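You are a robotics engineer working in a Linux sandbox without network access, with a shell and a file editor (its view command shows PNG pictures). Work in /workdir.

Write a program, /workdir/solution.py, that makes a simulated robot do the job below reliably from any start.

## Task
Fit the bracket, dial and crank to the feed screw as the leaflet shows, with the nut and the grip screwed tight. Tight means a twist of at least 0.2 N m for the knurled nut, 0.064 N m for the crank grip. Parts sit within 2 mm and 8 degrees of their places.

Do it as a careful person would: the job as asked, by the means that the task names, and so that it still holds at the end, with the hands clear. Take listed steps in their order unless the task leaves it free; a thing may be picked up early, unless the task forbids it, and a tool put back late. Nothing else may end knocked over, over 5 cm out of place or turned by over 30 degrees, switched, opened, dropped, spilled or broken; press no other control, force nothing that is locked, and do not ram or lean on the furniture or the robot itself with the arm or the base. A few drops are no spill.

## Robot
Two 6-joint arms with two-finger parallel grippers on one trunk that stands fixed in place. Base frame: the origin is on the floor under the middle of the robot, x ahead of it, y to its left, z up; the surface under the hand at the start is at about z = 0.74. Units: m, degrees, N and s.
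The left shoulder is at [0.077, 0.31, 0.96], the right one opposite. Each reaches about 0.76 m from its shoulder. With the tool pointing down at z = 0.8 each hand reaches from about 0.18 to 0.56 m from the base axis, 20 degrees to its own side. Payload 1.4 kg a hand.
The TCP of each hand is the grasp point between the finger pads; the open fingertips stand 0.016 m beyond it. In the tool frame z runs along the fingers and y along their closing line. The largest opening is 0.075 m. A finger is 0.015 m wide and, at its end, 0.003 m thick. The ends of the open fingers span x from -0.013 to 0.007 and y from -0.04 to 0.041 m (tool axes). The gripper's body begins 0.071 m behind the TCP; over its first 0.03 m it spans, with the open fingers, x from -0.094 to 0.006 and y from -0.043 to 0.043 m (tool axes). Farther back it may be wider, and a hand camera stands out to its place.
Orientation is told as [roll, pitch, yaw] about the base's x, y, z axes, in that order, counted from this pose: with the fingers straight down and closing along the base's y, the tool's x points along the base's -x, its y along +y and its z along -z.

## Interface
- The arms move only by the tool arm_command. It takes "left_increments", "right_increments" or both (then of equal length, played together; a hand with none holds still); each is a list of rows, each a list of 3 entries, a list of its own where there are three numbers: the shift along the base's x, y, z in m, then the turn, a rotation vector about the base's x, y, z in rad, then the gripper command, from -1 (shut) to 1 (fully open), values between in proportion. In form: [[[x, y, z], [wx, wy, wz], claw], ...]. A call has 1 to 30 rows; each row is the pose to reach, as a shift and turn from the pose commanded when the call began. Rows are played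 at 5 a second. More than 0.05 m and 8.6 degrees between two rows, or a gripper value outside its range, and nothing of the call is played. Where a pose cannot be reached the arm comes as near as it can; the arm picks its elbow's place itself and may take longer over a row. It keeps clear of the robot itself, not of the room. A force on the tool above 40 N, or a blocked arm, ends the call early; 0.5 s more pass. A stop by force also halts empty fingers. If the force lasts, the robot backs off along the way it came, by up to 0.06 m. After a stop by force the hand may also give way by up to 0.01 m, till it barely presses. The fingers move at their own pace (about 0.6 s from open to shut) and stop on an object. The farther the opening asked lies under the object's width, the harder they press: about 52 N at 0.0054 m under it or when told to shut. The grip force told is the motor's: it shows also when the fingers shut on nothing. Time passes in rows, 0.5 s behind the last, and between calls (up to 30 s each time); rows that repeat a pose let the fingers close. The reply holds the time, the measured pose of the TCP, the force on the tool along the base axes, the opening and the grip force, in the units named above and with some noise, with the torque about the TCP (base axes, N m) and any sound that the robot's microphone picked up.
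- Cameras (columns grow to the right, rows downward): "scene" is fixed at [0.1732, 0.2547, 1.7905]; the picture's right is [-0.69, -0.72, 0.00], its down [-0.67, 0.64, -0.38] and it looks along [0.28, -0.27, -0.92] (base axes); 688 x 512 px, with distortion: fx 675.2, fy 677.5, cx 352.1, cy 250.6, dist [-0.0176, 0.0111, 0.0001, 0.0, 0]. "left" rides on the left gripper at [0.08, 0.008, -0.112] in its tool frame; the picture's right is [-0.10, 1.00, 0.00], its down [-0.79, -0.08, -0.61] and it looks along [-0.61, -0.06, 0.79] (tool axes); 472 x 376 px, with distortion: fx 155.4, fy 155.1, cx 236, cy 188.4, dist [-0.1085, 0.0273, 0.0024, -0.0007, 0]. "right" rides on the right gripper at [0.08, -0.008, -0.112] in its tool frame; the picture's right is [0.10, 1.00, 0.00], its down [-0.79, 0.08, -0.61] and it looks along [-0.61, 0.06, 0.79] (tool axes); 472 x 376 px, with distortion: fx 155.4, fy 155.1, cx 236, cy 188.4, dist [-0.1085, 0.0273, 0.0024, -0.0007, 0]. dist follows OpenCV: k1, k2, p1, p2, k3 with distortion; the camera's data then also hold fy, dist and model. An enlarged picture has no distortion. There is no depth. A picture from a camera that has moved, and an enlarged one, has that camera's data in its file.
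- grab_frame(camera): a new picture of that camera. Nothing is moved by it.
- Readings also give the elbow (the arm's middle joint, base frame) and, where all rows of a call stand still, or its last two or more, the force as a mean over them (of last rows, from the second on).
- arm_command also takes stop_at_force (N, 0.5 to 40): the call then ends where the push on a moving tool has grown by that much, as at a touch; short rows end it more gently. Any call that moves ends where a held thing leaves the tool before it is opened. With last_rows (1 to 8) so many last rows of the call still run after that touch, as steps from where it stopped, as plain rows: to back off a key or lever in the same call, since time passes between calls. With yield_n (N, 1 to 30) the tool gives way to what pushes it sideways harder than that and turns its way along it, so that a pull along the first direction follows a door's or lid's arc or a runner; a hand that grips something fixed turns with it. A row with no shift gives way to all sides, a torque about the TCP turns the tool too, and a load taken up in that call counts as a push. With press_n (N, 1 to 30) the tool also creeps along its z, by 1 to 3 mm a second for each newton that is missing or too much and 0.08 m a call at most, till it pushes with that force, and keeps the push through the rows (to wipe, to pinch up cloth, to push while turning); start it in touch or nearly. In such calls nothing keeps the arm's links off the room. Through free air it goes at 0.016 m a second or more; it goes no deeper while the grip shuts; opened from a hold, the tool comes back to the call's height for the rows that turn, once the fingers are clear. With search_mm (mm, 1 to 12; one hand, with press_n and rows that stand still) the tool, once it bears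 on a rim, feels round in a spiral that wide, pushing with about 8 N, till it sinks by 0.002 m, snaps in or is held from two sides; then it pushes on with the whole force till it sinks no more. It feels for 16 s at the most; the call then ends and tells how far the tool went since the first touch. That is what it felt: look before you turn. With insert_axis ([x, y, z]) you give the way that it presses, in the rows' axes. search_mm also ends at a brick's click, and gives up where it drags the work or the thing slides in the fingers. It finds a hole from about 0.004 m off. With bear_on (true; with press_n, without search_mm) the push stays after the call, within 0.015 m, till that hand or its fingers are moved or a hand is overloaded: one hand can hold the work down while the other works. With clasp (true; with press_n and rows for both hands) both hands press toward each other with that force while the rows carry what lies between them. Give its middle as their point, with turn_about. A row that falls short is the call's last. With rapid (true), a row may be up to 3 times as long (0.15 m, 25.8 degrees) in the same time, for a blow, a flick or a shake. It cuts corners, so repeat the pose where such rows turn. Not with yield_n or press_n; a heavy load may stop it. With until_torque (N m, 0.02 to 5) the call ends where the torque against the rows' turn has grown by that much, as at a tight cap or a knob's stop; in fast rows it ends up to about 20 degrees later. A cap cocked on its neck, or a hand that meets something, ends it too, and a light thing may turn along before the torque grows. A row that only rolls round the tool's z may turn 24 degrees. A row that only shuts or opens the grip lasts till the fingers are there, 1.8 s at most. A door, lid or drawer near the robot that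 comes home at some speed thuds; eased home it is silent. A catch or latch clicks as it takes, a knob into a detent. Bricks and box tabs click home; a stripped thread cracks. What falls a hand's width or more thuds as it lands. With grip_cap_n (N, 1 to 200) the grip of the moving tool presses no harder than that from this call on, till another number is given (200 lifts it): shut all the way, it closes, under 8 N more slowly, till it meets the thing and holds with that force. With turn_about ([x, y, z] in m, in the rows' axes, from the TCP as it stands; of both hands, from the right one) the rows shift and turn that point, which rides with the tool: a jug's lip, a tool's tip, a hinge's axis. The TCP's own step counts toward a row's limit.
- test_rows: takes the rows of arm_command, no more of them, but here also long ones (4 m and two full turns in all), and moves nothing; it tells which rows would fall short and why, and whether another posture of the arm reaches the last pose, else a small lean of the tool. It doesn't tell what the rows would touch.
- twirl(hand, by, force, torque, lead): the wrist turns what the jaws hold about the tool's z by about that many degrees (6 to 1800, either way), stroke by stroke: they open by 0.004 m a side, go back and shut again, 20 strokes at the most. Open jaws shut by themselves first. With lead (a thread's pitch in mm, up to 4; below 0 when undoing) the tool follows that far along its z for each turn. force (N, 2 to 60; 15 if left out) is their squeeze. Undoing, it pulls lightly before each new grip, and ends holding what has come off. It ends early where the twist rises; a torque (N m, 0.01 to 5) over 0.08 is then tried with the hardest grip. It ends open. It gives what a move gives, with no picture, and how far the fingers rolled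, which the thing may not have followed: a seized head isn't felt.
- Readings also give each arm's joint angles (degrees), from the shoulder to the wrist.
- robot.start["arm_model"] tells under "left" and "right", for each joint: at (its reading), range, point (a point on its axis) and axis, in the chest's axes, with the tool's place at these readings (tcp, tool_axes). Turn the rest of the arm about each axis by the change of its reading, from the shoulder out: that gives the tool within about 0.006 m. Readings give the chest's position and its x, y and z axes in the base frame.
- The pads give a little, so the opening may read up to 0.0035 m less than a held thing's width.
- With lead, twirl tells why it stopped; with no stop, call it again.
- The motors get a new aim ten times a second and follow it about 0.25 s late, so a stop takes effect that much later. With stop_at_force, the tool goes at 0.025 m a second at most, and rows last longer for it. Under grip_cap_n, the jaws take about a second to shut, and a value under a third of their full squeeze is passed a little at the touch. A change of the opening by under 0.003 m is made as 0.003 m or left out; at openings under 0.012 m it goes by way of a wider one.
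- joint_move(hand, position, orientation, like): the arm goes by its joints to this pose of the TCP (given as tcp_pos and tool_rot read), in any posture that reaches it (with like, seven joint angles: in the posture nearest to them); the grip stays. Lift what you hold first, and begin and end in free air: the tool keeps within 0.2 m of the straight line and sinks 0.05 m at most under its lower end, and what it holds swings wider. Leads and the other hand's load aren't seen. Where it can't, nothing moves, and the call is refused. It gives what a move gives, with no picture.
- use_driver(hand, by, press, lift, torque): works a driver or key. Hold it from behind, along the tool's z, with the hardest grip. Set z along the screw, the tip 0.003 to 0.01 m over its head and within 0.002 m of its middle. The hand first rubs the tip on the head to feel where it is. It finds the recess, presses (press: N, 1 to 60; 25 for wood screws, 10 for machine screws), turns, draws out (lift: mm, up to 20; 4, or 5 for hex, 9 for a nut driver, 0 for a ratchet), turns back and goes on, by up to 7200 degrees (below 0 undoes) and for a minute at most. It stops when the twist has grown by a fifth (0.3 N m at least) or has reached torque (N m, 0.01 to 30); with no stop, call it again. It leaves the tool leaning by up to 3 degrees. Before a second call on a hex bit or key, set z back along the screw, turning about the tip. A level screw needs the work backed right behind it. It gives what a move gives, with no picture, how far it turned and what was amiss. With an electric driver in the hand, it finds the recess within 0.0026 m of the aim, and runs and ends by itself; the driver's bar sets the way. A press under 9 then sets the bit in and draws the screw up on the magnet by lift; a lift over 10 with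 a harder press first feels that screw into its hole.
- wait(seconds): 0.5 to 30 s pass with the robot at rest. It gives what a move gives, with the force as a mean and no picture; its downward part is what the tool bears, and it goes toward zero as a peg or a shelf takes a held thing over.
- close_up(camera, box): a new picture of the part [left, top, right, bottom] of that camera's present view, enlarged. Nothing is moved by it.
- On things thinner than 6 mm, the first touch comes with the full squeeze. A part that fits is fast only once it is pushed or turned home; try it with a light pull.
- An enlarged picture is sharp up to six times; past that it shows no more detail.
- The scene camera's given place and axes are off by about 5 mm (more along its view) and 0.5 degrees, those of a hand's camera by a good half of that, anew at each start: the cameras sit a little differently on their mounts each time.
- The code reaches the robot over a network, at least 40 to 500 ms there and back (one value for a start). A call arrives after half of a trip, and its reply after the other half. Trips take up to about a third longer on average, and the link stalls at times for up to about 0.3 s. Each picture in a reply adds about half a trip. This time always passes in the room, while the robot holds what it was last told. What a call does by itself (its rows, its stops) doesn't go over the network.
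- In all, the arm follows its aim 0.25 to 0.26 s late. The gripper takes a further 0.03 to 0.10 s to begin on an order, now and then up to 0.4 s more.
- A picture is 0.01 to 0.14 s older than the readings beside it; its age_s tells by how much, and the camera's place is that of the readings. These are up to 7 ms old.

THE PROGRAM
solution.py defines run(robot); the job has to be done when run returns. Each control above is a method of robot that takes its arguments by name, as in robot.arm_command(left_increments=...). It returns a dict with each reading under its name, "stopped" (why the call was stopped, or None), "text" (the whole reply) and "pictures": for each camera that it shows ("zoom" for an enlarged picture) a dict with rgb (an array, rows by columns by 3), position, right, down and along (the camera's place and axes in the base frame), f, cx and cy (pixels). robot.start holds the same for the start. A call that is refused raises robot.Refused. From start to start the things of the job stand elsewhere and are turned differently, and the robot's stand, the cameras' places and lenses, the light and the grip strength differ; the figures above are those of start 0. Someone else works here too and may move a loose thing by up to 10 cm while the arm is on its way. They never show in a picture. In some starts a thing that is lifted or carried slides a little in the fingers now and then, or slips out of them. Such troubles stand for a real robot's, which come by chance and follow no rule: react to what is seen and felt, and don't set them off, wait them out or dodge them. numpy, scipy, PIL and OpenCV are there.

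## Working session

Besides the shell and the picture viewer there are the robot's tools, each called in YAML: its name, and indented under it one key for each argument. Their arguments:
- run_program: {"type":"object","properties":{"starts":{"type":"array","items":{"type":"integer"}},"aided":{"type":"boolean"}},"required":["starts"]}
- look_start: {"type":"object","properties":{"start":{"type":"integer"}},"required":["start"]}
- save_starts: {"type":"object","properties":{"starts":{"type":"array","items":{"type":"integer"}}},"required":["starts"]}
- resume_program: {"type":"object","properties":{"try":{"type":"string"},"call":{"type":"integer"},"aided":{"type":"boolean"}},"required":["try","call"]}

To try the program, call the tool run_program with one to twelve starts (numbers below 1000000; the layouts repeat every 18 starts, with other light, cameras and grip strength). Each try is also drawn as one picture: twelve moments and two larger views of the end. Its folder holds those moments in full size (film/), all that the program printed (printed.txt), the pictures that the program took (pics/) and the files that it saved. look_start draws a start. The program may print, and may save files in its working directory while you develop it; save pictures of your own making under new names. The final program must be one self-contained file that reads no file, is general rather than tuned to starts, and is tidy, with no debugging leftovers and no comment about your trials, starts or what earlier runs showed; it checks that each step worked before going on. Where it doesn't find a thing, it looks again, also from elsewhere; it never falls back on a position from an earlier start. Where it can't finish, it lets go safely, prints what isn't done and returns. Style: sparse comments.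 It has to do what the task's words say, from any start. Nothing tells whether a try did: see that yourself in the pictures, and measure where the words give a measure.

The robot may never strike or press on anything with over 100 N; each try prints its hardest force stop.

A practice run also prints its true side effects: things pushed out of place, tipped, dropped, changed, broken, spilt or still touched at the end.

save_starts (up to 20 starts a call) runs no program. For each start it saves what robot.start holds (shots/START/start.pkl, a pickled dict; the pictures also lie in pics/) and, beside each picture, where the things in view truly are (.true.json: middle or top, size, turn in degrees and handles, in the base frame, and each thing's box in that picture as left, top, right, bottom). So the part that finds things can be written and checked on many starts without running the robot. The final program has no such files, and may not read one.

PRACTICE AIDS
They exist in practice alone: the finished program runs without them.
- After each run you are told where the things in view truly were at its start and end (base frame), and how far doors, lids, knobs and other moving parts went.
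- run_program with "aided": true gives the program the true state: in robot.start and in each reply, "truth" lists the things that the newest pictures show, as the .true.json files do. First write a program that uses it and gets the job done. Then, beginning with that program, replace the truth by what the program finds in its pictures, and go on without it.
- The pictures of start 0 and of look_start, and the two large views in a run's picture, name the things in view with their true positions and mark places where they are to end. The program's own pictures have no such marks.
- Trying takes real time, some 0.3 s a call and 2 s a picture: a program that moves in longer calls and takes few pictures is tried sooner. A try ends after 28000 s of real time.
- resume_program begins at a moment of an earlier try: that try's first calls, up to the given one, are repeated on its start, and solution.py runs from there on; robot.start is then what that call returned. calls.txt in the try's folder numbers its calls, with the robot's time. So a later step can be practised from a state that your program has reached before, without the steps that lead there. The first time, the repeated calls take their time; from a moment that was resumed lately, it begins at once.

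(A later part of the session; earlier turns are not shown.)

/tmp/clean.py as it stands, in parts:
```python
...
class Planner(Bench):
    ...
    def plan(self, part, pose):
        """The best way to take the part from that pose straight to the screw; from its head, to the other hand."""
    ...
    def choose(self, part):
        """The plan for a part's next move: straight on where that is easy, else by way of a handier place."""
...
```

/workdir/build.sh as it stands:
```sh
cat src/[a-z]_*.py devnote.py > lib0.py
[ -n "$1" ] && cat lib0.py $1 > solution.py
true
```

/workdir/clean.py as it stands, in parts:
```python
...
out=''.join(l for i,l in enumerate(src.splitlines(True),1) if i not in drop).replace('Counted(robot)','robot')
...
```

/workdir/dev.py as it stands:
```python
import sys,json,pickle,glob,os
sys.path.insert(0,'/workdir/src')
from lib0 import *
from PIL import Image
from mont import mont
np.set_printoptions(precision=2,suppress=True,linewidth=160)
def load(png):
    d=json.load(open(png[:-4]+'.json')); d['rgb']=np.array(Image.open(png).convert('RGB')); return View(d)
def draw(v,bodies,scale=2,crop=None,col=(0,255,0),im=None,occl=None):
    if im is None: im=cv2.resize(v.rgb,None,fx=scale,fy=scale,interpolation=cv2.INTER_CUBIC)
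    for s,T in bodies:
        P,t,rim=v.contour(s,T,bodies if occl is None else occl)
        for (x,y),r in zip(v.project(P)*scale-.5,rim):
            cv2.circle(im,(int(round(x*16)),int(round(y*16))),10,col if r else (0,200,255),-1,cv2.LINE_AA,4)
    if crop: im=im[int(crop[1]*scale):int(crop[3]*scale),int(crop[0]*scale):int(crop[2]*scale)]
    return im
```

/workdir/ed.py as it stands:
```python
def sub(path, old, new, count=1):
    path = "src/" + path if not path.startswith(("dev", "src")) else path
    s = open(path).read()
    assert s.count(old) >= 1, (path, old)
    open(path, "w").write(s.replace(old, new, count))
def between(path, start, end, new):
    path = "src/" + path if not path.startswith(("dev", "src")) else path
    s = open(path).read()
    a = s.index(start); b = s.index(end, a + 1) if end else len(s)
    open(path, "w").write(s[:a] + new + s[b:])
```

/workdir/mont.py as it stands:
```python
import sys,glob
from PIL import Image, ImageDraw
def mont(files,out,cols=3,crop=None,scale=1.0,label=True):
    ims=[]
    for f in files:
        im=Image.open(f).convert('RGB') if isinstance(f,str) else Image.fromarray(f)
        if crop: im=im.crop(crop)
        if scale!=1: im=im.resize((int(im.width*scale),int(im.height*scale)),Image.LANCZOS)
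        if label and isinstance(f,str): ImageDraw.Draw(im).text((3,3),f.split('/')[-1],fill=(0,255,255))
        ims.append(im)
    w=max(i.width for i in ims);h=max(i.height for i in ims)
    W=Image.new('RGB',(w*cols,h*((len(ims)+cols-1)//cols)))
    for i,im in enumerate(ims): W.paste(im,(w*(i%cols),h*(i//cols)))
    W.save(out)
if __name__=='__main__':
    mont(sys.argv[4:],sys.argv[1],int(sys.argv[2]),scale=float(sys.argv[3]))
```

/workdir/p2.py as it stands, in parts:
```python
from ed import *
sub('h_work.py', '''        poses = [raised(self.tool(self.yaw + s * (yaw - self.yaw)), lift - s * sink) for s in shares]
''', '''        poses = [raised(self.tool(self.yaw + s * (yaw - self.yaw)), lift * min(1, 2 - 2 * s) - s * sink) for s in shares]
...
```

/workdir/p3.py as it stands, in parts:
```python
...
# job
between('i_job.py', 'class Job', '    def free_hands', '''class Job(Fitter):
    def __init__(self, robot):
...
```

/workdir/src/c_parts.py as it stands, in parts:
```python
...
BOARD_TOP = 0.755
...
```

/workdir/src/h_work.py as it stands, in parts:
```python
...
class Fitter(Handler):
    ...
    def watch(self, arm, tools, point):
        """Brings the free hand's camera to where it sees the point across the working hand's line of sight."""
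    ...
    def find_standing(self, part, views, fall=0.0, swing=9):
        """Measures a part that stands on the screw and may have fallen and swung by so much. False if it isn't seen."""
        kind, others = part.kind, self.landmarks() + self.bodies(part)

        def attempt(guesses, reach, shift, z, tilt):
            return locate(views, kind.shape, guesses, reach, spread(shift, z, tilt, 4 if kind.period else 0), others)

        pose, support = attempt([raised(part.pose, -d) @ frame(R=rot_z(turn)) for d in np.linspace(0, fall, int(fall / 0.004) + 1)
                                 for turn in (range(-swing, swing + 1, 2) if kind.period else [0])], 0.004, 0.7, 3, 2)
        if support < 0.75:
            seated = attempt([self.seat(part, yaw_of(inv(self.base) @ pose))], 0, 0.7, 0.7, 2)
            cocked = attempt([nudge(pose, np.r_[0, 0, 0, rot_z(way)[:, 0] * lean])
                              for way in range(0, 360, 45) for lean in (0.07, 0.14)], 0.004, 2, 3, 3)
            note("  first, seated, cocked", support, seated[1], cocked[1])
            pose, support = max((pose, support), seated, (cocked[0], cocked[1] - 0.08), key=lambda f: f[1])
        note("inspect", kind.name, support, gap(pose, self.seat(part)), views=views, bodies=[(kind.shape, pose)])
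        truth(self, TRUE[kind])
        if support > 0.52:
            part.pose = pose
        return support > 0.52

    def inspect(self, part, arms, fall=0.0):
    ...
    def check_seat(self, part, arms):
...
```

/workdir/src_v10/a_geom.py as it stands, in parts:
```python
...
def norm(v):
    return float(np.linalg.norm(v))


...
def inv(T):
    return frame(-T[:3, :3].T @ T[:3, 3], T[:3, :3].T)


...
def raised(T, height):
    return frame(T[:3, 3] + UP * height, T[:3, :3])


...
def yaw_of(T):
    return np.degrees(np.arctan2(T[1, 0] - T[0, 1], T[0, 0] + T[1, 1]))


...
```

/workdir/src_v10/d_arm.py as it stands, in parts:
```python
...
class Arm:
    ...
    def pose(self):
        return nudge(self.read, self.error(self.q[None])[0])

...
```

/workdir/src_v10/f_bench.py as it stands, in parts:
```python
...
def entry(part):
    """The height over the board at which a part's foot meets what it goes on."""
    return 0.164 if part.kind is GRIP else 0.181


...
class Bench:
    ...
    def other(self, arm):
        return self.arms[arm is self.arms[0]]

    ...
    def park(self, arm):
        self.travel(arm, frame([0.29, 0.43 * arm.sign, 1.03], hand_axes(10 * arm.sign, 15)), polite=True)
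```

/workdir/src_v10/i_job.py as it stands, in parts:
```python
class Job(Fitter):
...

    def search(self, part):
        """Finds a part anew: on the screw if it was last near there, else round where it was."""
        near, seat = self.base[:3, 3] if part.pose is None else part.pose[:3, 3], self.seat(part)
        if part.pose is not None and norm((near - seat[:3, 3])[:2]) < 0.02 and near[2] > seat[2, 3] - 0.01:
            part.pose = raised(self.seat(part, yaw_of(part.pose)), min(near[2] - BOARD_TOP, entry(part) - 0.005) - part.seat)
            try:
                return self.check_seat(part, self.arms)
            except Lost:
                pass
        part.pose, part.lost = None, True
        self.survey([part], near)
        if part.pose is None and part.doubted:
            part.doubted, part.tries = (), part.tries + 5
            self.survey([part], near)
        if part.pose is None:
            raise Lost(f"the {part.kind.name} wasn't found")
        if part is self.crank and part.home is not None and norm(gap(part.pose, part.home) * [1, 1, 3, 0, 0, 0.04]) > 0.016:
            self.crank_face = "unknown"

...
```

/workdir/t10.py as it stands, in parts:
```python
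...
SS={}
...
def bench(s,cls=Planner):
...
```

```bash
cd /workdir && for k in bracket crank; do echo $k; cat runs/06[45]_*/notes.txt | grep " inspect $k" | awk '{print $4}' | sort | tr '\n' ' '; echo; done; cat runs/06[45]_*/notes.txt | grep -A1 " inspect crank" | grep -v "^--" | cut -c1-130 | head -24; cat t10.py | head -30
```

```text
bracket
0.578 0.582 0.589 0.595 0.641 0.765 0.777 0.792 0.799 0.799 0.800 0.803 0.805 0.814 0.815 0.821 0.823 0.829 0.842 0.850 
crank
0.579 0.616 0.668 0.706 0.709 0.727 0.728 0.729 0.733 0.738 0.746 0.750 0.754 0.756 0.764 0.765 0.766 0.766 0.769 0.770 0.772 0.773 0.774 0.775 0.775 0.775 0.779 0.780 0.780 0.781 0.788 0.788 0.789 0.790 0.791 0.791 0.791 0.793 0.796 0.798 0.800 0.805 0.805 0.807 0.807 0.807 0.808 0.809 0.810 0.813 0.813 0.815 0.815 0.819 0.819 0.820 0.821 0.821 0.824 0.825 0.825 0.826 0.826 0.828 0.829 0.829 0.829 0.831 0.831 0.832 0.833 0.833 0.834 0.835 0.835 0.835 0.835 0.837 0.837 0.840 0.840 0.841 0.841 0.842 0.843 0.843 0.844 0.848 0.848 0.849 0.849 0.851 0.852 0.852 0.852 0.855 0.855 0.856 0.857 0.858 0.858 0.858 0.858 0.858 0.861 0.861 0.862 0.862 0.863 0.865 0.865 0.865 0.866 0.868 0.869 0.870 0.874 0.876 0.876 0.877 0.877 0.878 0.879 0.879 0.881 0.881 0.883 0.884 0.885 0.886 0.889 0.890 0.892 0.894 0.896 0.896 0.897 0.900 0.902 0.905 0.905 0.916 0.921 0.946 
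41s inspect crank 0.764 [-0.2 0.3 1.0 2.7 4.2 -89.8] #184 #185
41s    TRUE crank arm [0.0 -14.0 158.0] foot/top [149.0 167.0] tilt 4 yaw -90.0
52s inspect crank 0.861 [-0.1 -0.3 0.3 -0.6 0.7 -97.3] #251 #252
52s    TRUE crank arm [-2.0 -13.0 158.0] foot/top [152.0 164.0] tilt 0 yaw -98.0
53s inspect crank 0.798 [-0.1 -0.3 0.3 -0.5 0.9 -97.4] #255 #256
53s    TRUE crank arm [-2.0 -13.0 158.0] foot/top [152.0 164.0] tilt 0 yaw -98.0
53s inspect crank 0.754 [-0.0 -0.4 0.3 -0.4 0.8 -97.3] #259 #260
53s    TRUE crank arm [-2.0 -13.0 158.0] foot/top [152.0 164.0] tilt 0 yaw -97.0
54s inspect crank 0.788 [-0.1 -0.4 -0.0 0.1 -0.2 -97.1] #263
54s    TRUE crank arm [-2.0 -13.0 158.0] foot/top [152.0 164.0] tilt 0 yaw -97.0
57s inspect crank 0.886 [0.5 -0.3 -0.1 -0.5 -0.5 -98.0] #288
57s    TRUE crank arm [-2.0 -14.0 158.0] foot/top [152.0 164.0] tilt 0 yaw -98.0
31s inspect crank 0.865 [-0.5 0.3 0.6 0.8 1.8 -90.7] #144 #145
31s    TRUE crank arm [0.0 -14.0 158.0] foot/top [151.0 165.0] tilt 2 yaw -91.0
42s inspect crank 0.829 [-0.2 0.3 0.5 -0.1 0.5 -97.4] #212 #213
42s    TRUE crank arm [-2.0 -13.0 158.0] foot/top [152.0 164.0] tilt 0 yaw -97.0
42s inspect crank 0.835 [-0.3 0.2 0.5 -0.3 0.5 -97.0] #216 #217
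42s    TRUE crank arm [-2.0 -13.0 158.0] foot/top [152.0 164.0] tilt 0 yaw -97.0
43s inspect crank 0.874 [-0.2 0.2 0.6 -0.2 0.6 -97.2] #220 #221
43s    TRUE crank arm [-2.0 -13.0 158.0] foot/top [152.0 164.0] tilt 0 yaw -97.0
43s inspect crank 0.884 [0.0 0.2 0.5 -0.2 0.6 -97.5] #224 #225
43s    TRUE crank arm [-2.0 -13.0 158.0] foot/top [152.0 164.0] tilt 0 yaw -97.0
44s inspect crank 0.831 [-0.3 -0.1 0.5 -0.2 0.6 -96.9] #228 #229
44s    TRUE crank arm [-2.0 -14.0 158.0] foot/top [152.0 164.0] tilt 0 yaw -97.0
from dev import *
from t8 import names
import time
SS={}
for ks,v in {(0,4):(.48,-.085),(1,):(.48,.115),(2,6,7,13):(.53,-.035),(3,11):(.53,-.085),(5,):(.58,.015),(8,17):(.48,.015),(9,):(.53,.115),(10,):(.58,-.085),(12,):(.48,-.035),(14,):(.48,.065),(15,):(.53,.015),(16,):(.53,.065)}.items():
    for k in ks: SS[k]=v
class Rb: pass
def bench(s,cls=Planner):
    rb=Rb();rb.start=pickle.load(open(f'shots/{s}/start.pkl','rb'));b=cls(rb);tr={}
    for f in glob.glob('shots/*/pics/*.true.json'):
        if int(f.split('/')[1])%18==s%18:
            for t in json.load(open(f))['things']: tr[t['name'],round(t['centre'][1],2)]=t
    tr=list(tr.values());
    b.base=frame([*SS[s%18],.755])
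    hold={RACE:[(-.115,.11,.007),(-.115,.17,.007)],FIBRE:[(-.115,-.11,.007)],WASHER:[(-.115,-.175,.007)],CRANK:[(0,-.1485,.007)],GRIP:[(0,-.27,.004)]}
    for p in b.parts:
        if p.kind in hold: p.pose=b.base@frame(hold[p.kind].pop(0),rot_z(-90));continue
        ts=[t for t in tr if names.get(t['name']) is p.kind]
        if not ts: print('no',p.kind.name);continue
        t=ts[0];R=rot([0,-np.radians(t['tilt']),0])@rot_z(t['yaw']);p.pose=frame(t['centre'],R)@frame([0,0,-p.kind.height/2e3])
    return b
def txt(pl,pose):
    hd=lambda T:np.degrees(np.arctan2(T[1,1],T[0,1]))-90
    return f"{pl.arm.side[0]}{pl.merit:.0f} p{np.degrees(np.arccos(-pl.grasp[2,2])):.0f} {wrap(hd(pose@pl.grasp)):.0f}>{wrap(hd(pl.target@pl.grasp)):.0f} e{np.degrees(pl.arm.chain.solve([frame([*pl.target[:2,3],min(.942,pose[2,3]+.006) if pose[2,3]>.85 else .942],pl.target[:3,:3])@pl.grasp])[0][0,2]):.0f}/{np.degrees(pl.arm.chain.solve([pose@pl.grasp])[0][0,2]):.0f}"
if __name__=='__main__':
  for s in map(int,sys.argv[1:]) if sys.argv[1:] else range(18):
    b=bench(s);t0=time.time();out=[]
    for p in b.parts:
        if p.pose is None: continue
        if p.kind is NUT and s%18 in(1,10): p.pose=resting(NUT,np.r_[p.middle[:2],.74],0,180)
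```

```bash
cd /workdir && grep " inspect bracket 0.[56]" runs/06[45]_*/notes.txt | cut -c1-150; for k in "thrust race" race hub dial fibre "black washer" nut grip; do echo -n "$k: "; cat runs/06[45]_*/notes.txt | grep " inspect $k" | grep -o " 0\.[0-9]* \[" | sort | head -7 | tr -d '[\n'; echo; done
```

```text
runs/064_start130/notes.txt:14s inspect bracket 0.641 [-0.5 0.6 -0.3 0.3 -0.0 91.0] #57 #58
runs/064_start134/notes.txt:12s inspect bracket 0.595 [-0.1 -0.1 -0.3 0.0 0.2 89.9] #52 #53
runs/064_start139/notes.txt:14s inspect bracket 0.582 [-0.6 -0.3 -0.0 0.2 -0.5 88.8] #60 #61
runs/064_start141/notes.txt:12s inspect bracket 0.578 [-0.1 0.0 -0.2 -0.1 0.3 91.5] #61 #62
runs/065_start163/notes.txt:12s inspect bracket 0.589 [0.1 -0.3 -0.0 -0.2 -0.6 88.1] #55 #56
thrust race:  0.660  0.686  0.707  0.713  0.718  0.718  0.720 
race: 
hub:  0.734  0.826  0.842  0.853  0.853  0.854  0.868 
dial:  0.773  0.801  0.825  0.827  0.829  0.841  0.846 
fibre:  0.819  0.844  0.847  0.852  0.856  0.858  0.869 
black washer:  0.695  0.711  0.726  0.733  0.764  0.765  0.808 
nut:  0.796  0.816  0.817  0.821  0.829  0.829  0.830 
grip:  0.761  0.761  0.798  0.799  0.812  0.821  0.826 
```

```bash
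cd /workdir/runs && python ../mont.py /workdir/m.png 4 0.45 064_start134/dbg/052.jpg 064_start134/dbg/053.jpg 064_start139/dbg/060.jpg 064_start139/dbg/061.jpg 064_start141/dbg/061.jpg 064_start141/dbg/062.jpg 065_start163/dbg/055.jpg 065_start163/dbg/056.jpg
```

```text
(no output)
```

View /workdir/m.png

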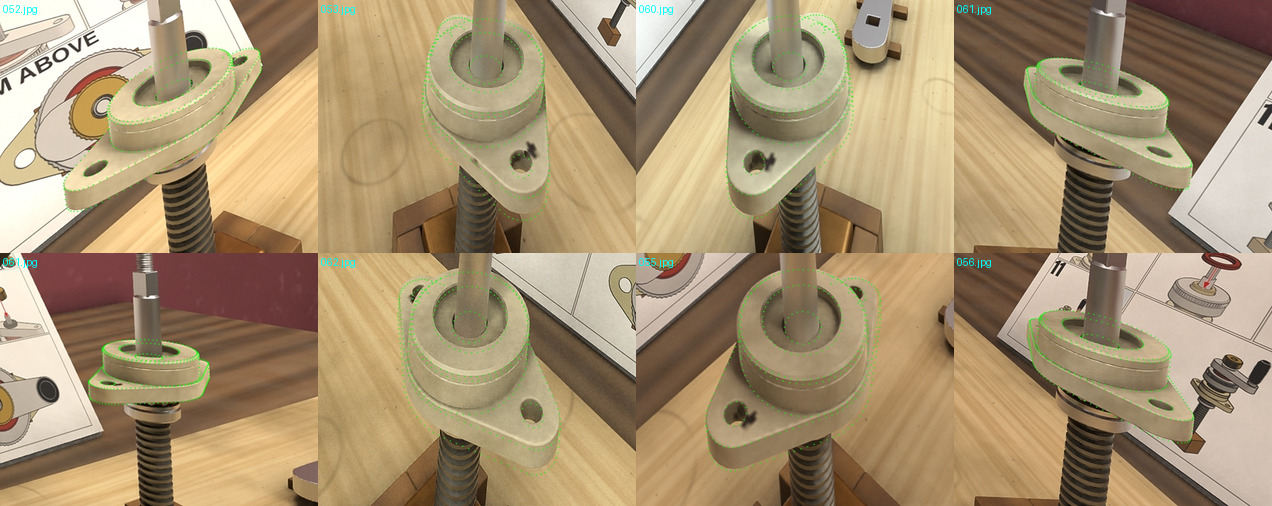

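```bash
cd /workdir && python - <<'E'
from ed import *
sub("h_work.py",'''        if support > 0.52:
            part.pose = pose
        return support > 0.52
''','''        seen = support > (0.52 if len(views) > 1 else 0.6)
        if seen:
            part.pose = pose
        return seen
''')
between("i_job.py","    def search(self, part):","        part.pose, part.lost = None, True",'''    def on_screw(self, part, pose):
        """Whether a part shows on the screw at about that pose: to both hands, or to either from a better place."""
        for arm in (None, *self.arms):
            part.pose = pose
            if arm:
                idle = self.other(arm)
                self.park(idle)
                self.watch(idle, [idle.pose], pose[:3, 3])
            with suppress(Lost):
                self.check_seat(part, [arm] if arm else self.arms)
                return True
        return False

    def search(self, part):
        """Finds a part anew: on the screw if it was last near there, else round where it was."""
        near, seat = self.base[:3, 3] if part.pose is None else part.pose[:3, 3], self.seat(part)
        if part.pose is not None and norm((near - seat[:3, 3])[:2]) < 0.02 and near[2] > seat[2, 3] - 0.01:
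            height = min(near[2] - BOARD_TOP, entry(part) - 0.005)
            if self.on_screw(part, raised(self.seat(part, yaw_of(part.pose)), height - part.seat)):
                return
''')
E
sed -n 1,16p src/a_geom.py
```

```text
from dataclasses import dataclass
from functools import cached_property, lru_cache
from itertools import product

import cv2
import numpy as np
from scipy.linalg import block_diag
from scipy.spatial import ConvexHull, cKDTree
from scipy.spatial.distance import cdist
from scipy.spatial.transform import Rotation

MM = 1e-3
UP = np.array([0.0, 0.0, 1.0])
TOOL_DOWN = np.diag([-1.0, 1.0, -1.0])
STRAIGHT_ELBOW = 14
```

```bash
cd /workdir && python - <<'E'
from ed import *
sub("a_geom.py","from dataclasses import dataclass\n","from contextlib import suppress\nfrom dataclasses import dataclass\n")
E
cat > t67.py <<'E'
from t60 import *
for s in range(18):
    b=bench(s);p=b.parts[6];out=[]
    for q in b.parts[:6]: q.pose=b.seat(q,-90);q.fitted=True
    pl=b.choose(p);first=round(yaw_of(inv(b.base)@pl.target)) if not pl.ferry else 'ferry'
    for yaw in (170,180,-169,-150,-120,-60,-30,-10,0):
        p.pose=raised(b.seat(p,yaw),0 if yaw%90==0 else .0105)
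        pl=b.plan(p,p.pose);out.append(f"{yaw}:"+(f"{pl.arm.side[0]}{pl.merit:.0f}" if pl else "--"))
    print(s,SS[s],first,*out,flush=True)
E
sh build.sh e0.py; python clean.py final.py; timeout 500 python t67.py
```

```text
once []
2390 lines; long: 0
0 (0.48, -0.085) -90 170:r15 180:r12 -169:r15 -150:r15 -120:r15 -60:l14 -30:l14 -10:l14 0:l12
1 (0.48, 0.115) -150 170:r12 180:r9 -169:r12 -150:r13 -120:r13 -60:l15 -30:l15 -10:l15 0:l13
2 (0.53, -0.035) -150 170:r14 180:r12 -169:r14 -150:r14 -120:r14 -60:l14 -30:l15 -10:l14 0:l12
3 (0.53, -0.085) -90 170:r15 180:r12 -169:r15 -150:r15 -120:r15 -60:l14 -30:l14 -10:l14 0:l10
4 (0.48, -0.085) -90 170:r15 180:r12 -169:r15 -150:r15 -120:r15 -60:l14 -30:l14 -10:l14 0:l12
5 (0.58, 0.015) -150 170:r13 180:r10 -169:r14 -150:r14 -120:r14 -60:l14 -30:l14 -10:l14 0:l12
6 (0.53, -0.035) -150 170:r14 180:r12 -169:r14 -150:r14 -120:r14 -60:l14 -30:l15 -10:l14 0:l12
7 (0.53, -0.035) -150 170:r14 180:r12 -169:r14 -150:r14 -120:r14 -60:l14 -30:l15 -10:l14 0:l12
8 (0.48, 0.015) -90 170:r15 180:r12 -169:r15 -150:r15 -120:r15 -60:l15 -30:l15 -10:l15 0:l13
9 (0.53, 0.115) -150 170:r13 180:r11 -169:r12 -150:r12 -120:r12 -60:l15 -30:l15 -10:l15 0:l13
10 (0.58, -0.085) -150 170:r7 180:r7 -169:r8 -150:r8 -120:r7 -60:l4 -30:l4 -10:l4 0:l4
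11 (0.53, -0.085) -90 170:r15 180:r12 -169:r15 -150:r15 -120:r15 -60:l14 -30:l14 -10:l14 0:l10
12 (0.48, -0.035) -90 170:r15 180:r12 -169:r15 -150:r15 -120:r15 -60:l15 -30:l15 -10:l15 0:l13
13 (0.53, -0.035) -150 170:r14 180:r12 -169:r14 -150:r14 -120:r14 -60:l14 -30:l15 -10:l14 0:l12
14 (0.48, 0.065) -90 170:r13 180:r12 -169:r15 -150:r15 -120:r15 -60:l15 -30:l15 -10:l15 0:l13
15 (0.53, 0.015) -150 170:r14 180:r10 -169:r14 -150:r15 -120:r14 -60:l14 -30:l15 -10:l14 0:l13
16 (0.53, 0.065) -150 170:r14 180:r11 -169:r14 -150:r15 -120:r14 -60:l13 -30:l13 -10:l13 0:l13
17 (0.48, 0.015) -90 170:r15 180:r12 -169:r15 -150:r15 -120:r15 -60:l15 -30:l15 -10:l15 0:l13
```

```bash
cd /workdir && grep -h " inspect crank" runs/06[0-5]_*/notes.txt | awk '{gsub(/[\[\]]/,""); if ($10<-110 || $10>-70) print $4,$7,$8,$9,$10}' | tr '\n' ';'
```

```text
0.855 11.1 4.0 -0.3 -153.8;0.709 10.9 5.5 -4.4 -152.8;0.727 11.4 4.0 1.6 -151.1;0.832 11.3 4.0 -0.5 -149.5;0.579 10.2 6.0 11.5 -150.6;0.856 11.0 3.2 0.4 -148.9;0.791 11.3 3.7 2.1 -149.2;0.773 11.1 3.9 -0.1 -150.5;0.788 11.1 5.0 -3.0 -152.0;0.821 11.1 2.7 1.7 -149.3;0.766 11.0 3.9 -0.5 -154.9;
```

run_program:
  starts: [307,312,313,314,315,316,317,318,319,325,333,334]
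  aided: true

```text
start 307: the program ran to its end; ended at 1533 s after 986 calls; force stops 0; side effects: none; picture: runs/068_start307/film.png
truly, at the start (base frame, m): thrust race middle [0.365, 0.225, 0.766], turned -90.0 degrees; thrust race middle [0.365, 0.285, 0.766], turned -90.0 degrees; screw bracket middle [0.513, 0.219, 0.765], turned 124.0 degrees; dial hub middle [0.477, 0.41, 0.768], turned 99.0 degrees; graduated dial middle [0.399, 0.424, 0.764], turned -19.0 degrees; fibre washer middle [0.365, 0.005, 0.764], turned -90.0 degrees; crank arm middle [0.48, -0.048, 0.768], turned -90.0 degrees; black washer middle [0.365, -0.06, 0.764], turned -90.0 degrees; knurled nut middle [0.269, -0.056, 0.747], turned 57.0 degrees; crank grip middle [0.48, -0.155, 0.788], turned -90.0 degrees; feed screw middle [0.48, 0.115, 0.845], turned -90.0 degrees; feed screw board middle [0.445, 0.115, 0.758], turned -90.0 degrees
truly, at the end (base frame, m): screw bracket middle [0.48, 0.114, 0.866], turned 90.0 degrees; graduated dial middle [0.48, 0.115, 0.893], turned -79.0 degrees; fibre washer middle [0.48, 0.115, 0.904], turned -91.0 degrees; crank arm middle [0.479, 0.101, 0.913], turned -91.0 degrees; black washer middle [0.48, 0.115, 0.921], turned -82.0 degrees; knurled nut middle [0.48, 0.115, 0.93], turned -19.0 degrees; crank grip middle [0.479, 0.071, 0.938], turned -36.0 degrees; feed screw middle [0.48, 0.115, 0.845], turned -90.0 degrees; feed screw board middle [0.445, 0.115, 0.758], turned -90.0 degrees
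The nut took a twist of 0.40 N m.
The grip took a twist of 0.23 N m.

start 312: the program ran to its end; ended at 2178 s after 1053 calls; force stops 0; side effects: none; picture: runs/068_start312/film.png
truly, at the start (base frame, m): thrust race middle [0.415, 0.075, 0.766], turned -90.0 degrees; thrust race middle [0.415, 0.135, 0.766], turned -90.0 degrees; screw bracket middle [0.406, -0.066, 0.765], turned 147.0 degrees; dial hub middle [0.456, 0.309, 0.768], turned -88.0 degrees; graduated dial middle [0.425, 0.215, 0.764], turned -90.0 degrees; fibre washer middle [0.415, -0.145, 0.764], turned -90.0 degrees; crank arm middle [0.53, -0.199, 0.768], turned -90.0 degrees; black washer middle [0.415, -0.21, 0.764], turned -90.0 degrees; knurled nut middle [0.59, -0.174, 0.763], turned -58.0 degrees; crank grip middle [0.53, -0.305, 0.788], turned -90.0 degrees; feed screw middle [0.53, -0.035, 0.845], turned -90.0 degrees; feed screw board middle [0.495, -0.035, 0.758], turned -90.0 degrees
truly, at the end (base frame, m): thrust race middle [0.53, -0.035, 0.851], turned -100.0 degrees; thrust race middle [0.53, -0.035, 0.876], turned -111.0 degrees; screw bracket middle [0.53, -0.035, 0.866], turned 91.0 degrees; dial hub middle [0.53, -0.035, 0.894], turned -125.0 degrees; graduated dial middle [0.529, -0.035, 0.893], turned -122.0 degrees; fibre washer middle [0.529, -0.035, 0.904], turned -80.0 degrees; crank arm middle [0.53, -0.048, 0.913], turned -91.0 degrees; black washer middle [0.53, -0.035, 0.921], turned -71.0 degrees; knurled nut middle [0.53, -0.035, 0.93], turned -129.0 degrees; crank grip middle [0.529, -0.079, 0.938], turned -13.0 degrees
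The nut took a twist of 0.58 N m.
The grip took a twist of 0.25 N m.

start 313: the program ran to its end; ended at 1504 s after 983 calls; force stops 0; side effects: none; picture: runs/068_start313/film.png
truly, at the start (base frame, m): thrust race middle [0.415, 0.075, 0.766], turned -90.0 degrees; thrust race middle [0.415, 0.135, 0.766], turned -90.0 degrees; screw bracket middle [0.547, 0.067, 0.765], turned -43.0 degrees; dial hub middle [0.526, 0.275, 0.768], turned 115.0 degrees; graduated dial middle [0.425, 0.215, 0.764], turned -90.0 degrees; fibre washer middle [0.415, -0.145, 0.764], turned -90.0 degrees; crank arm middle [0.53, -0.199, 0.768], turned -90.0 degrees; black washer middle [0.415, -0.21, 0.764], turned -90.0 degrees; knurled nut middle [0.419, 0.003, 0.763], turned -35.0 degrees; crank grip middle [0.53, -0.305, 0.788], turned -90.0 degrees; feed screw middle [0.53, -0.035, 0.845], turned -90.0 degrees; feed screw board middle [0.495, -0.035, 0.758], turned -90.0 degrees
truly, at the end (base frame, m): thrust race middle [0.53, -0.035, 0.876], turned -102.0 degrees; thrust race middle [0.53, -0.036, 0.851], turned -111.0 degrees; screw bracket middle [0.53, -0.035, 0.866], turned -92.0 degrees; dial hub middle [0.53, -0.036, 0.894], turned 74.0 degrees; graduated dial middle [0.529, -0.036, 0.893], turned -123.0 degrees; fibre washer middle [0.529, -0.036, 0.904], turned -81.0 degrees; crank arm middle [0.53, -0.049, 0.913], turned -92.0 degrees; black washer middle [0.53, -0.036, 0.921], turned -75.0 degrees; knurled nut middle [0.53, -0.036, 0.93], turned -131.0 degrees; crank grip middle [0.529, -0.08, 0.938], turned -16.0 degrees
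The nut took a twist of 0.54 N m.
The grip took a twist of 0.19 N m.

start 314: the program ran to its end; ended at 1591 s after 1001 calls; force stops 0; side effects: none; picture: runs/068_start314/film.png
truly, at the start (base frame, m): thrust race middle [0.365, 0.125, 0.766], turned -90.0 degrees; thrust race middle [0.365, 0.185, 0.766], turned -90.0 degrees; screw bracket middle [0.478, 0.185, 0.765], turned -105.0 degrees; dial hub middle [0.485, 0.322, 0.768], turned 136.0 degrees; graduated dial middle [0.393, 0.316, 0.764], turned 17.0 degrees; fibre washer middle [0.365, -0.095, 0.764], turned -90.0 degrees; crank arm middle [0.48, -0.148, 0.768], turned -90.0 degrees; black washer middle [0.365, -0.16, 0.764], turned -90.0 degrees; knurled nut middle [0.326, -0.239, 0.763], turned 38.0 degrees; crank grip middle [0.48, -0.255, 0.788], turned -90.0 degrees; feed screw middle [0.48, 0.015, 0.845], turned -90.0 degrees; feed screw board middle [0.445, 0.015, 0.758], turned -90.0 degrees
truly, at the end (base frame, m): thrust race middle [0.48, 0.015, 0.851], turned -101.0 degrees; thrust race middle [0.48, 0.014, 0.876], turned -113.0 degrees; screw bracket middle [0.48, 0.014, 0.866], turned -91.0 degrees; dial hub middle [0.48, 0.015, 0.894], turned 95.0 degrees; graduated dial middle [0.48, 0.015, 0.893], turned -26.0 degrees; fibre washer middle [0.479, 0.015, 0.904], turned -78.0 degrees; crank arm middle [0.479, 0.001, 0.913], turned -92.0 degrees; black washer middle [0.48, 0.015, 0.921], turned -72.0 degrees; knurled nut middle [0.48, 0.015, 0.93], turned -25.0 degrees; crank grip middle [0.479, -0.029, 0.938], turned -27.0 degrees
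The nut took a twist of 0.37 N m.
The grip took a twist of 0.22 N m.

start 315: the program ran to its end; ended at 1719 s after 1028 calls; force stops 0; side effects: none; picture: runs/068_start315/film.png
truly, at the start (base frame, m): thrust race middle [0.415, 0.225, 0.766], turned -90.0 degrees; thrust race middle [0.415, 0.285, 0.766], turned -90.0 degrees; screw bracket middle [0.6, 0.297, 0.765], turned -76.0 degrees; dial hub middle [0.421, 0.446, 0.768], turned 171.0 degrees; graduated dial middle [0.538, 0.432, 0.764], turned -28.0 degrees; fibre washer middle [0.415, 0.005, 0.764], turned -90.0 degrees; crank arm middle [0.53, -0.049, 0.768], turned -90.0 degrees; black washer middle [0.415, -0.06, 0.764], turned -90.0 degrees; knurled nut middle [0.522, -0.208, 0.763], turned 63.0 degrees; crank grip middle [0.53, -0.155, 0.788], turned -90.0 degrees
truly, at the end (base frame, m): screw bracket middle [0.53, 0.114, 0.866], turned -90.0 degrees; graduated dial middle [0.53, 0.114, 0.893], turned -89.0 degrees; fibre washer middle [0.53, 0.115, 0.904], turned -90.0 degrees; crank arm middle [0.53, 0.101, 0.913], turned -90.0 degrees; black washer middle [0.53, 0.114, 0.921], turned -82.0 degrees; knurled nut middle [0.53, 0.114, 0.93], turned -27.0 degrees; crank grip middle [0.53, 0.07, 0.938], turned -34.0 degrees
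The nut took a twist of 0.43 N m.
The grip took a twist of 0.20 N m.

start 316: the program ran to its end; ended at 1556 s after 980 calls; force stops 0; side effects: none; picture: runs/068_start316/film.png
truly, at the start (base frame, m): thrust race middle [0.465, 0.025, 0.766], turned -90.0 degrees; thrust race middle [0.465, 0.085, 0.766], turned -90.0 degrees; screw bracket middle [0.395, -0.065, 0.761], turned 95.0 degrees; dial hub middle [0.599, 0.207, 0.768], turned -16.0 degrees; graduated dial middle [0.503, 0.201, 0.764], turned 172.0 degrees; fibre washer middle [0.465, -0.195, 0.764], turned -90.0 degrees; crank arm middle [0.58, -0.249, 0.768], turned -90.0 degrees; black washer middle [0.465, -0.26, 0.764], turned -90.0 degrees; knurled nut middle [0.528, -0.477, 0.747], turned 59.0 degrees; crank grip middle [0.58, -0.355, 0.788], turned -90.0 degrees
truly, at the end (base frame, m): thrust race middle [0.58, -0.086, 0.851], turned -101.0 degrees; thrust race middle [0.58, -0.085, 0.876], turned -102.0 degrees; screw bracket middle [0.58, -0.085, 0.866], turned 89.0 degrees; dial hub middle [0.58, -0.085, 0.894], turned -47.0 degrees; graduated dial middle [0.58, -0.085, 0.893], turned 160.0 degrees; fibre washer middle [0.58, -0.085, 0.904], turned -72.0 degrees; crank arm middle [0.58, -0.099, 0.913], turned -91.0 degrees; black washer middle [0.58, -0.085, 0.921], turned -73.0 degrees; knurled nut middle [0.58, -0.085, 0.93], turned -40.0 degrees; crank grip middle [0.58, -0.129, 0.938], turned -15.0 degrees
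The nut took a twist of 0.30 N m.
The grip took a twist of 0.23 N m.

start 317: the program ran to its end; ended at 1664 s after 1032 calls; force stops 0; side effects: none; picture: runs/068_start317/film.png
truly, at the start (base frame, m): thrust race middle [0.415, 0.025, 0.766], turned -90.0 degrees; thrust race middle [0.415, 0.085, 0.766], turned -90.0 degrees; screw bracket middle [0.38, 0.252, 0.765], turned 77.0 degrees; dial hub middle [0.547, 0.222, 0.768], turned -138.0 degrees; graduated dial middle [0.463, 0.26, 0.764], turned 149.0 degrees; fibre washer middle [0.415, -0.195, 0.764], turned -90.0 degrees; crank arm middle [0.53, -0.248, 0.768], turned -90.0 degrees; black washer middle [0.415, -0.26, 0.764], turned -90.0 degrees; knurled nut middle [0.36, -0.071, 0.763], turned -26.0 degrees; crank grip middle [0.53, -0.355, 0.788], turned -90.0 degrees; feed screw middle [0.53, -0.085, 0.845], turned -90.0 degrees; feed screw board middle [0.495, -0.085, 0.758], turned -90.0 degrees
truly, at the end (base frame, m): thrust race middle [0.53, -0.085, 0.851], turned -90.0 degrees; thrust race middle [0.53, -0.086, 0.876], turned -99.0 degrees; screw bracket middle [0.53, -0.086, 0.866], turned 90.0 degrees; dial hub middle [0.53, -0.085, 0.894], turned -168.0 degrees; graduated dial middle [0.529, -0.085, 0.893], turned 118.0 degrees; fibre washer middle [0.529, -0.085, 0.904], turned -81.0 degrees; crank arm middle [0.53, -0.099, 0.913], turned -91.0 degrees; black washer middle [0.53, -0.085, 0.921], turned -72.0 degrees; knurled nut middle [0.53, -0.085, 0.93], turned -118.0 degrees; crank grip middle [0.529, -0.129, 0.938], turned -5.0 degrees
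The nut took a twist of 0.56 N m.
The grip took a twist of 0.25 N m.

start 318: the program ran to its end; ended at 1563 s after 973 calls; force stops 0; side effects: none; picture: runs/068_start318/film.png
truly, at the start (base frame, m): thrust race middle [0.365, 0.075, 0.766], turned -90.0 degrees; thrust race middle [0.365, 0.135, 0.766], turned -90.0 degrees; screw bracket middle [0.537, 0.079, 0.765], turned -177.0 degrees; dial hub middle [0.405, 0.285, 0.768], turned -80.0 degrees; graduated dial middle [0.375, 0.215, 0.764], turned -90.0 degrees; fibre washer middle [0.365, -0.145, 0.764], turned -90.0 degrees; crank arm middle [0.48, -0.199, 0.768], turned -90.0 degrees; black washer middle [0.365, -0.21, 0.764], turned -90.0 degrees; knurled nut middle [0.307, 0.02, 0.762], turned -23.0 degrees; crank grip middle [0.48, -0.305, 0.788], turned -90.0 degrees; feed screw middle [0.48, -0.035, 0.845], turned -90.0 degrees; feed screw board middle [0.445, -0.035, 0.758], turned -90.0 degrees
truly, at the end (base frame, m): thrust race middle [0.48, -0.036, 0.851], turned -110.0 degrees; thrust race middle [0.48, -0.035, 0.876], turned -101.0 degrees; screw bracket middle [0.479, -0.035, 0.866], turned 89.0 degrees; dial hub middle [0.479, -0.035, 0.894], turned -120.0 degrees; graduated dial middle [0.479, -0.035, 0.893], turned -122.0 degrees; fibre washer middle [0.479, -0.035, 0.904], turned -92.0 degrees; crank arm middle [0.479, -0.049, 0.913], turned -91.0 degrees; black washer middle [0.48, -0.035, 0.921], turned -72.0 degrees; knurled nut middle [0.479, -0.035, 0.93], turned -128.0 degrees; crank grip middle [0.479, -0.079, 0.938], turned -15.0 degrees
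The nut took a twist of 0.54 N m.
The grip took a twist of 0.35 N m.

start 319: the program ran to its end; ended at 1910 s after 971 calls; force stops 0; side effects: none; picture: runs/068_start319/film.png
truly, at the start (base frame, m): thrust race middle [0.415, 0.075, 0.766], turned -90.0 degrees; thrust race middle [0.415, 0.135, 0.766], turned -90.0 degrees; screw bracket middle [0.561, 0.115, 0.765], turned 139.0 degrees; dial hub middle [0.586, 0.272, 0.768], turned -50.0 degrees; graduated dial middle [0.455, 0.283, 0.764], turned 78.0 degrees; fibre washer middle [0.415, -0.145, 0.764], turned -90.0 degrees; crank arm middle [0.53, -0.199, 0.768], turned -90.0 degrees; black washer middle [0.415, -0.21, 0.764], turned -90.0 degrees; knurled nut middle [0.461, -0.367, 0.763], turned -1.0 degrees; crank grip middle [0.53, -0.305, 0.788], turned -90.0 degrees
truly, at the end (base frame, m): thrust race middle [0.53, -0.035, 0.876], turned 110.0 degrees; thrust race middle [0.53, -0.036, 0.851], turned -111.0 degrees; screw bracket middle [0.53, -0.035, 0.866], turned 91.0 degrees; dial hub middle [0.53, -0.035, 0.894], turned -91.0 degrees; graduated dial middle [0.53, -0.035, 0.893], turned 36.0 degrees; fibre washer middle [0.53, -0.035, 0.904], turned -80.0 degrees; crank arm middle [0.529, -0.049, 0.913], turned -92.0 degrees; black washer middle [0.53, -0.035, 0.921], turned -73.0 degrees; knurled nut middle [0.53, -0.035, 0.93], turned -37.0 degrees; crank grip middle [0.528, -0.079, 0.938], turned -11.0 degrees
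The nut took a twist of 0.57 N m.
The grip took a twist of 0.26 N m.

start 325: the program ran to its end; ended at 1836 s after 999 calls; force stops 0; side effects: none; picture: runs/068_start325/film.png
truly, at the start (base frame, m): thrust race middle [0.365, 0.225, 0.766], turned -90.0 degrees; thrust race middle [0.365, 0.285, 0.766], turned -90.0 degrees; screw bracket middle [0.513, 0.219, 0.765], turned 124.0 degrees; dial hub middle [0.477, 0.41, 0.768], turned 99.0 degrees; graduated dial middle [0.399, 0.424, 0.764], turned -19.0 degrees; fibre washer middle [0.365, 0.005, 0.764], turned -90.0 degrees; crank arm middle [0.48, -0.049, 0.768], turned -90.0 degrees; black washer middle [0.365, -0.06, 0.764], turned -90.0 degrees; knurled nut middle [0.269, -0.056, 0.747], turned 57.0 degrees; crank grip middle [0.48, -0.155, 0.788], turned -90.0 degrees; feed screw middle [0.48, 0.115, 0.845], turned -90.0 degrees; feed screw board middle [0.445, 0.115, 0.758], turned -90.0 degrees
truly, at the end (base frame, m): thrust race middle [0.48, 0.115, 0.876], turned -130.0 degrees; screw bracket middle [0.48, 0.114, 0.866], turned 89.0 degrees; graduated dial middle [0.48, 0.115, 0.893], turned -80.0 degrees; fibre washer middle [0.48, 0.115, 0.904], turned -91.0 degrees; crank arm middle [0.48, 0.101, 0.913], turned -91.0 degrees; black washer middle [0.48, 0.115, 0.921], turned -83.0 degrees; knurled nut middle [0.48, 0.114, 0.93], turned -17.0 degrees; crank grip middle [0.479, 0.07, 0.938], turned -36.0 degrees; feed screw middle [0.48, 0.114, 0.845], turned -90.0 degrees; feed screw board middle [0.445, 0.115, 0.758], turned -90.0 degrees
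The nut took a twist of 0.36 N m.
The grip took a twist of 0.22 N m.

start 333: the program ran to its end; ended at 2012 s after 1091 calls; force stops 0; side effects: none; picture: runs/068_start333/film.png
truly, at the start (base frame, m): thrust race middle [0.415, 0.225, 0.766], turned -90.0 degrees; thrust race middle [0.415, 0.285, 0.766], turned -90.0 degrees; screw bracket middle [0.6, 0.297, 0.765], turned -76.0 degrees; dial hub middle [0.421, 0.446, 0.768], turned 171.0 degrees; graduated dial middle [0.538, 0.432, 0.764], turned -28.0 degrees; fibre washer middle [0.415, 0.005, 0.764], turned -90.0 degrees; crank arm middle [0.53, -0.049, 0.768], turned -90.0 degrees; black washer middle [0.415, -0.06, 0.764], turned -90.0 degrees; knurled nut middle [0.522, -0.208, 0.763], turned 63.0 degrees; crank grip middle [0.53, -0.155, 0.788], turned -90.0 degrees; feed screw middle [0.53, 0.115, 0.845], turned -90.0 degrees; feed screw board middle [0.495, 0.115, 0.758], turned -90.0 degrees
truly, at the end (base frame, m): screw bracket middle [0.53, 0.114, 0.866], turned -91.0 degrees; graduated dial middle [0.53, 0.114, 0.893], turned -92.0 degrees; fibre washer middle [0.53, 0.114, 0.904], turned -92.0 degrees; crank arm middle [0.53, 0.1, 0.913], turned -92.0 degrees; black washer middle [0.53, 0.114, 0.921], turned -84.0 degrees; knurled nut middle [0.53, 0.114, 0.93], turned -35.0 degrees; crank grip middle [0.529, 0.07, 0.938], turned -37.0 degrees
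The nut took a twist of 0.43 N m.
The grip took a twist of 0.22 N m.

start 334: the program crashed; ended at 829 s after 505 calls; force stops 0; side effects: none; picture: runs/068_start334/film.png
truly, at the start (base frame, m): thrust race middle [0.465, 0.025, 0.766], turned -90.0 degrees; thrust race middle [0.465, 0.085, 0.766], turned -90.0 degrees; screw bracket middle [0.395, -0.065, 0.761], turned 95.0 degrees; dial hub middle [0.599, 0.207, 0.768], turned -16.0 degrees; graduated dial middle [0.503, 0.201, 0.764], turned 172.0 degrees; fibre washer middle [0.465, -0.195, 0.764], turned -90.0 degrees; crank arm middle [0.58, -0.249, 0.768], turned -90.0 degrees; black washer middle [0.465, -0.26, 0.764], turned -90.0 degrees; knurled nut middle [0.528, -0.477, 0.747], turned 59.0 degrees; crank grip middle [0.58, -0.355, 0.788], turned -90.0 degrees; feed screw middle [0.58, -0.085, 0.845], turned -90.0 degrees; feed screw board middle [0.545, -0.085, 0.758], turned -90.0 degrees
truly, at the end (base frame, m): thrust race middle [0.58, -0.086, 0.851], turned -99.0 degrees; thrust race middle [0.465, 0.085, 0.766], turned -90.0 degrees; screw bracket middle [0.457, -0.069, 0.765], turned 84.0 degrees; dial hub middle [0.599, 0.207, 0.768], turned -16.0 degrees; graduated dial middle [0.503, 0.201, 0.764], turned 172.0 degrees; fibre washer middle [0.465, -0.195, 0.764], turned -90.0 degrees; crank arm middle [0.58, -0.249, 0.768], turned -90.0 degrees; black washer middle [0.465, -0.26, 0.764], turned -90.0 degrees; knurled nut middle [0.528, -0.477, 0.747], turned 59.0 degrees; crank grip middle [0.58, -0.355, 0.788], turned -90.0 degrees; feed screw middle [0.58, -0.085, 0.845], turned -90.0 degrees; feed screw board middle [0.545, -0.085, 0.758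], turned -90.0 degrees; leaflet middle [0.851, -0.06, 0.873], turned -80.0 degrees
too many troubles
```

```bash
cd /workdir; cat nf.sh; grep -c TROUBLE runs/068_*/notes.txt; grep "TROUBLE\|BLOCKED" runs/068_*/notes.txt | cut -c10-150; sh nf.sh 068_start334 | cut -c1-170 | sed -n 1,90p
```

```text
grep "PLAN\|TROUBLE\|BLOCKED\|STOPPED\|SHORT\|TEXT\|strokes\|twists\|GAVE" runs/$1/notes.txt | cut -c1-${2:-150}
runs/068_start307/notes.txt:0
runs/068_start312/notes.txt:1
runs/068_start313/notes.txt:1
runs/068_start314/notes.txt:0
runs/068_start315/notes.txt:0
runs/068_start316/notes.txt:0
runs/068_start317/notes.txt:2
runs/068_start318/notes.txt:0
runs/068_start319/notes.txt:1
runs/068_start325/notes.txt:0
runs/068_start333/notes.txt:2
runs/068_start334/notes.txt:10
start312/notes.txt:9s TROUBLE Lost the bracket has left the fingers
start313/notes.txt:10s TROUBLE Lost the bracket has left the fingers
start315/notes.txt:24s BLOCKED 0.156 0.153 1.111
start315/notes.txt:25s BLOCKED 0.157 0.154 1.031
start317/notes.txt:18s TROUBLE Lost the dial has left the fingers
start317/notes.txt:27s TROUBLE Lost the crank has left the fingers
start319/notes.txt:13s TROUBLE Lost the thrust race has left the fingers
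start333/notes.txt:9s TROUBLE Lost the bracket has left the fingers
start333/notes.txt:16s TROUBLE Lost the hub isn't where it was
start334/notes.txt:11s TROUBLE Lost the bracket has left the fingers
start334/notes.txt:12s TROUBLE Lost the bracket isn't where it was
start334/notes.txt:16s TROUBLE Lost no hand can take the bracket where it lies
start334/notes.txt:20s TROUBLE Lost no hand can take the bracket where it lies
start334/notes.txt:49s TROUBLE Lost no hand can take the bracket where it lies
start334/notes.txt:64s TROUBLE Lost no hand can take the bracket where it lies
start334/notes.txt:83s TROUBLE Lost no hand can take the bracket where it lies
start334/notes.txt:116s TROUBLE Lost no hand can take the bracket where it lies
start334/notes.txt:151s TROUBLE Lost the bracket isn't where it was
start334/notes.txt:195s TROUBLE Lost the bracket has left the fingers
7s PLAN thrust race  right 11.9 pitch 45.0 40.0
10s PLAN bracket  right 6.608 pitch 40.0 63.8
11s STOPPED 106 stopped in row 11 (right hand): the held thing left the tool; the commanded pose is now the measured one
11s TEXT 106 heard: thud
11s TROUBLE Lost the bracket has left the fingers
12s PLAN bracket  left 9.480 pitch 132.0 -73.1
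12s TROUBLE Lost the bracket isn't where it was
16s TROUBLE Lost no hand can take the bracket where it lies
20s TROUBLE Lost no hand can take the bracket where it lies
49s TROUBLE Lost no hand can take the bracket where it lies
64s TROUBLE Lost no hand can take the bracket where it lies
83s TROUBLE Lost no hand can take the bracket where it lies
116s TROUBLE Lost no hand can take the bracket where it lies
150s PLAN bracket  right 11.5 pitch 70.0 6.476
151s TROUBLE Lost the bracket isn't where it was
194s PLAN bracket  right 10.3 pitch 40.0 55.4
195s STOPPED 505 stopped in row 13 (right hand): the held thing left the tool; the commanded pose is now the measured one
195s TEXT 505 heard: thud
195s TROUBLE Lost the bracket has left the fingers
```

```bash
cd /workdir && awk '/STOPPED 106/{f=1} f' runs/068_start334/notes.txt | grep -v "travel\|look\|glide" | cut -c1-150 | head -50; grep "TRUE screw br" runs/068_start334/notes.txt | cut -c1-120 | uniq -f1 | tail -5
```

```text
11s STOPPED 106 stopped in row 11 (right hand): the held thing left the tool; the commanded pose is now the measured one
11s TEXT 106 heard: thud
11s TROUBLE Lost the bracket has left the fingers
11s    TRUE screw bracket [-192.0 14.0 3.0] foot/top [-17.0 23.0] tilt 24 yaw 96.0
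11s CHECKPOINT p1_2 call 106 t 161.2
11s measure bracket 0 (0.478 0.553 0.580 0.598 0.540 0.549) [-189.1 14.5 -9.5] 16.2 95.2 #46
12s measure bracket 180 (0.421 0.720 0.731 0.750 0.637 0.563) [-193.3 14.1 8.5] 167.5 -103.7 #47
12s spot bracket 0.639 0.750 167.5
12s   credible 0.846 True True True False
12s PLAN bracket  left 9.480 pitch 132.0 -73.1
12s measure bracket 180 (0.346 0.412 0.364 0.349 0.271 0.299) [-193.6 8.8 6.4] 164.6 -97.1 #49
12s TROUBLE Lost the bracket isn't where it was
12s    TRUE screw bracket [-192.0 14.0 3.0] foot/top [-17.0 23.0] tilt 24 yaw 96.0
12s CHECKPOINT p1_3 call 116 t 184.5
13s measure bracket 0 (0.438 0.779 0.757 0.745 0.736 0.724) [-187.2 14.7 -8.2] 22.9 97.8 #51
14s measure bracket 180 (0.525 0.733 0.739 0.733 0.693 0.667) [-193.0 15.1 7.8] 163.3 -84.8 #52
14s spot bracket 0.644 0.779 22.9
14s   credible 0.902 True True True True
14s measure bracket 0 (0.398) [63.9 32.9 0.0] 0.001 60.4 #53
14s measure bracket 180 (0.493) [70.2 29.2 20.0] 179.9 -52.2 #54
14s spot bracket 0.447 0.493 179.9
14s   credible 0.188 True True True False
14s measure bracket 0 (0.333 0.604 0.586 0.609 0.612 0.671) [18.6 37.3 18.0] 41.6 105.7 #55
15s measure bracket 180 (0.165 0.563 0.593 0.610 0.623 0.641) [43.6 27.7 32.5] 137.0 -148.1 #56
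15s spot bracket 0.432 0.671 41.6
15s   credible 0.218 True True True False
16s TROUBLE Lost no hand can take the bracket where it lies
16s    TRUE screw bracket [-192.0 14.0 3.0] foot/top [-17.0 23.0] tilt 24 yaw 96.0
16s CHECKPOINT p1_4 call 122 t 196.6
16s measure bracket 0 (0.494 0.594 0.557 0.563 0.553 0.551) [-190.6 15.5 -13.5] 10.5 93.1 #58
17s measure bracket 180 (0.521 0.412 0.437 0.441 0.421 0.406) [-192.3 15.5 5.0] 179.7 -55.6 #59
17s spot bracket 0.623 0.594 10.5
17s   credible 0.767 True True True True
17s measure bracket 0 (0.303) [159.3 198.2 -15.0] 0.000 91.3 #60
17s measure bracket 180 (0.442) [165.2 198.3 5.0] 180.0 -113.7 #61
17s spot bracket 0.297 0.442 180.0
17s   credible 0.653 True True True False
18s measure bracket 0 (0.393 0.738 0.737 0.721 0.738 0.736) [-188.4 14.0 -5.6] 22.8 97.9 #63
18s measure bracket 180 (0.460 0.652 0.610 0.617 0.595 0.602) [-193.2 13.8 6.3] 166.6 -147.8 #64
18s spot bracket 0.625 0.738 22.8
18s   credible 0.840 True True True True
18s measure bracket 0 (0.354) [63.8 -309.8 -0.0] 0.001 45.2 #65
19s measure bracket 180 (0.347) [56.8 -299.4 19.9] 179.8 156.1 #66
19s spot bracket 0.341 0.354 0.001
19s   credible 0.083 False True True False
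19s measure bracket 0 (0.192 0.407 0.428 0.405 0.388 0.376) [-20.7 -143.2 23.4] 46.0 29.7 #67
19s measure bracket 180 (0.378 0.296 0.319 0.324 0.328 0.345) [-9.3 -161.4 20.0] 179.9 -13.3 #68
19s spot bracket 0.291 0.428 46.0
19s   credible 0.060 True True True False
20s measure bracket 0 (0.236) [60.8 6.8 -0.0] 0.001 119.8 #69
11s    TRUE screw bracket [-192.0 14.0 3.0] foot/top [-17.0 23.0] tilt 24 yaw 96.0
195s    TRUE screw bracket [-123.0 16.0 10.0] foot/top [0.0 20.0] tilt 0 yaw 84.0
```

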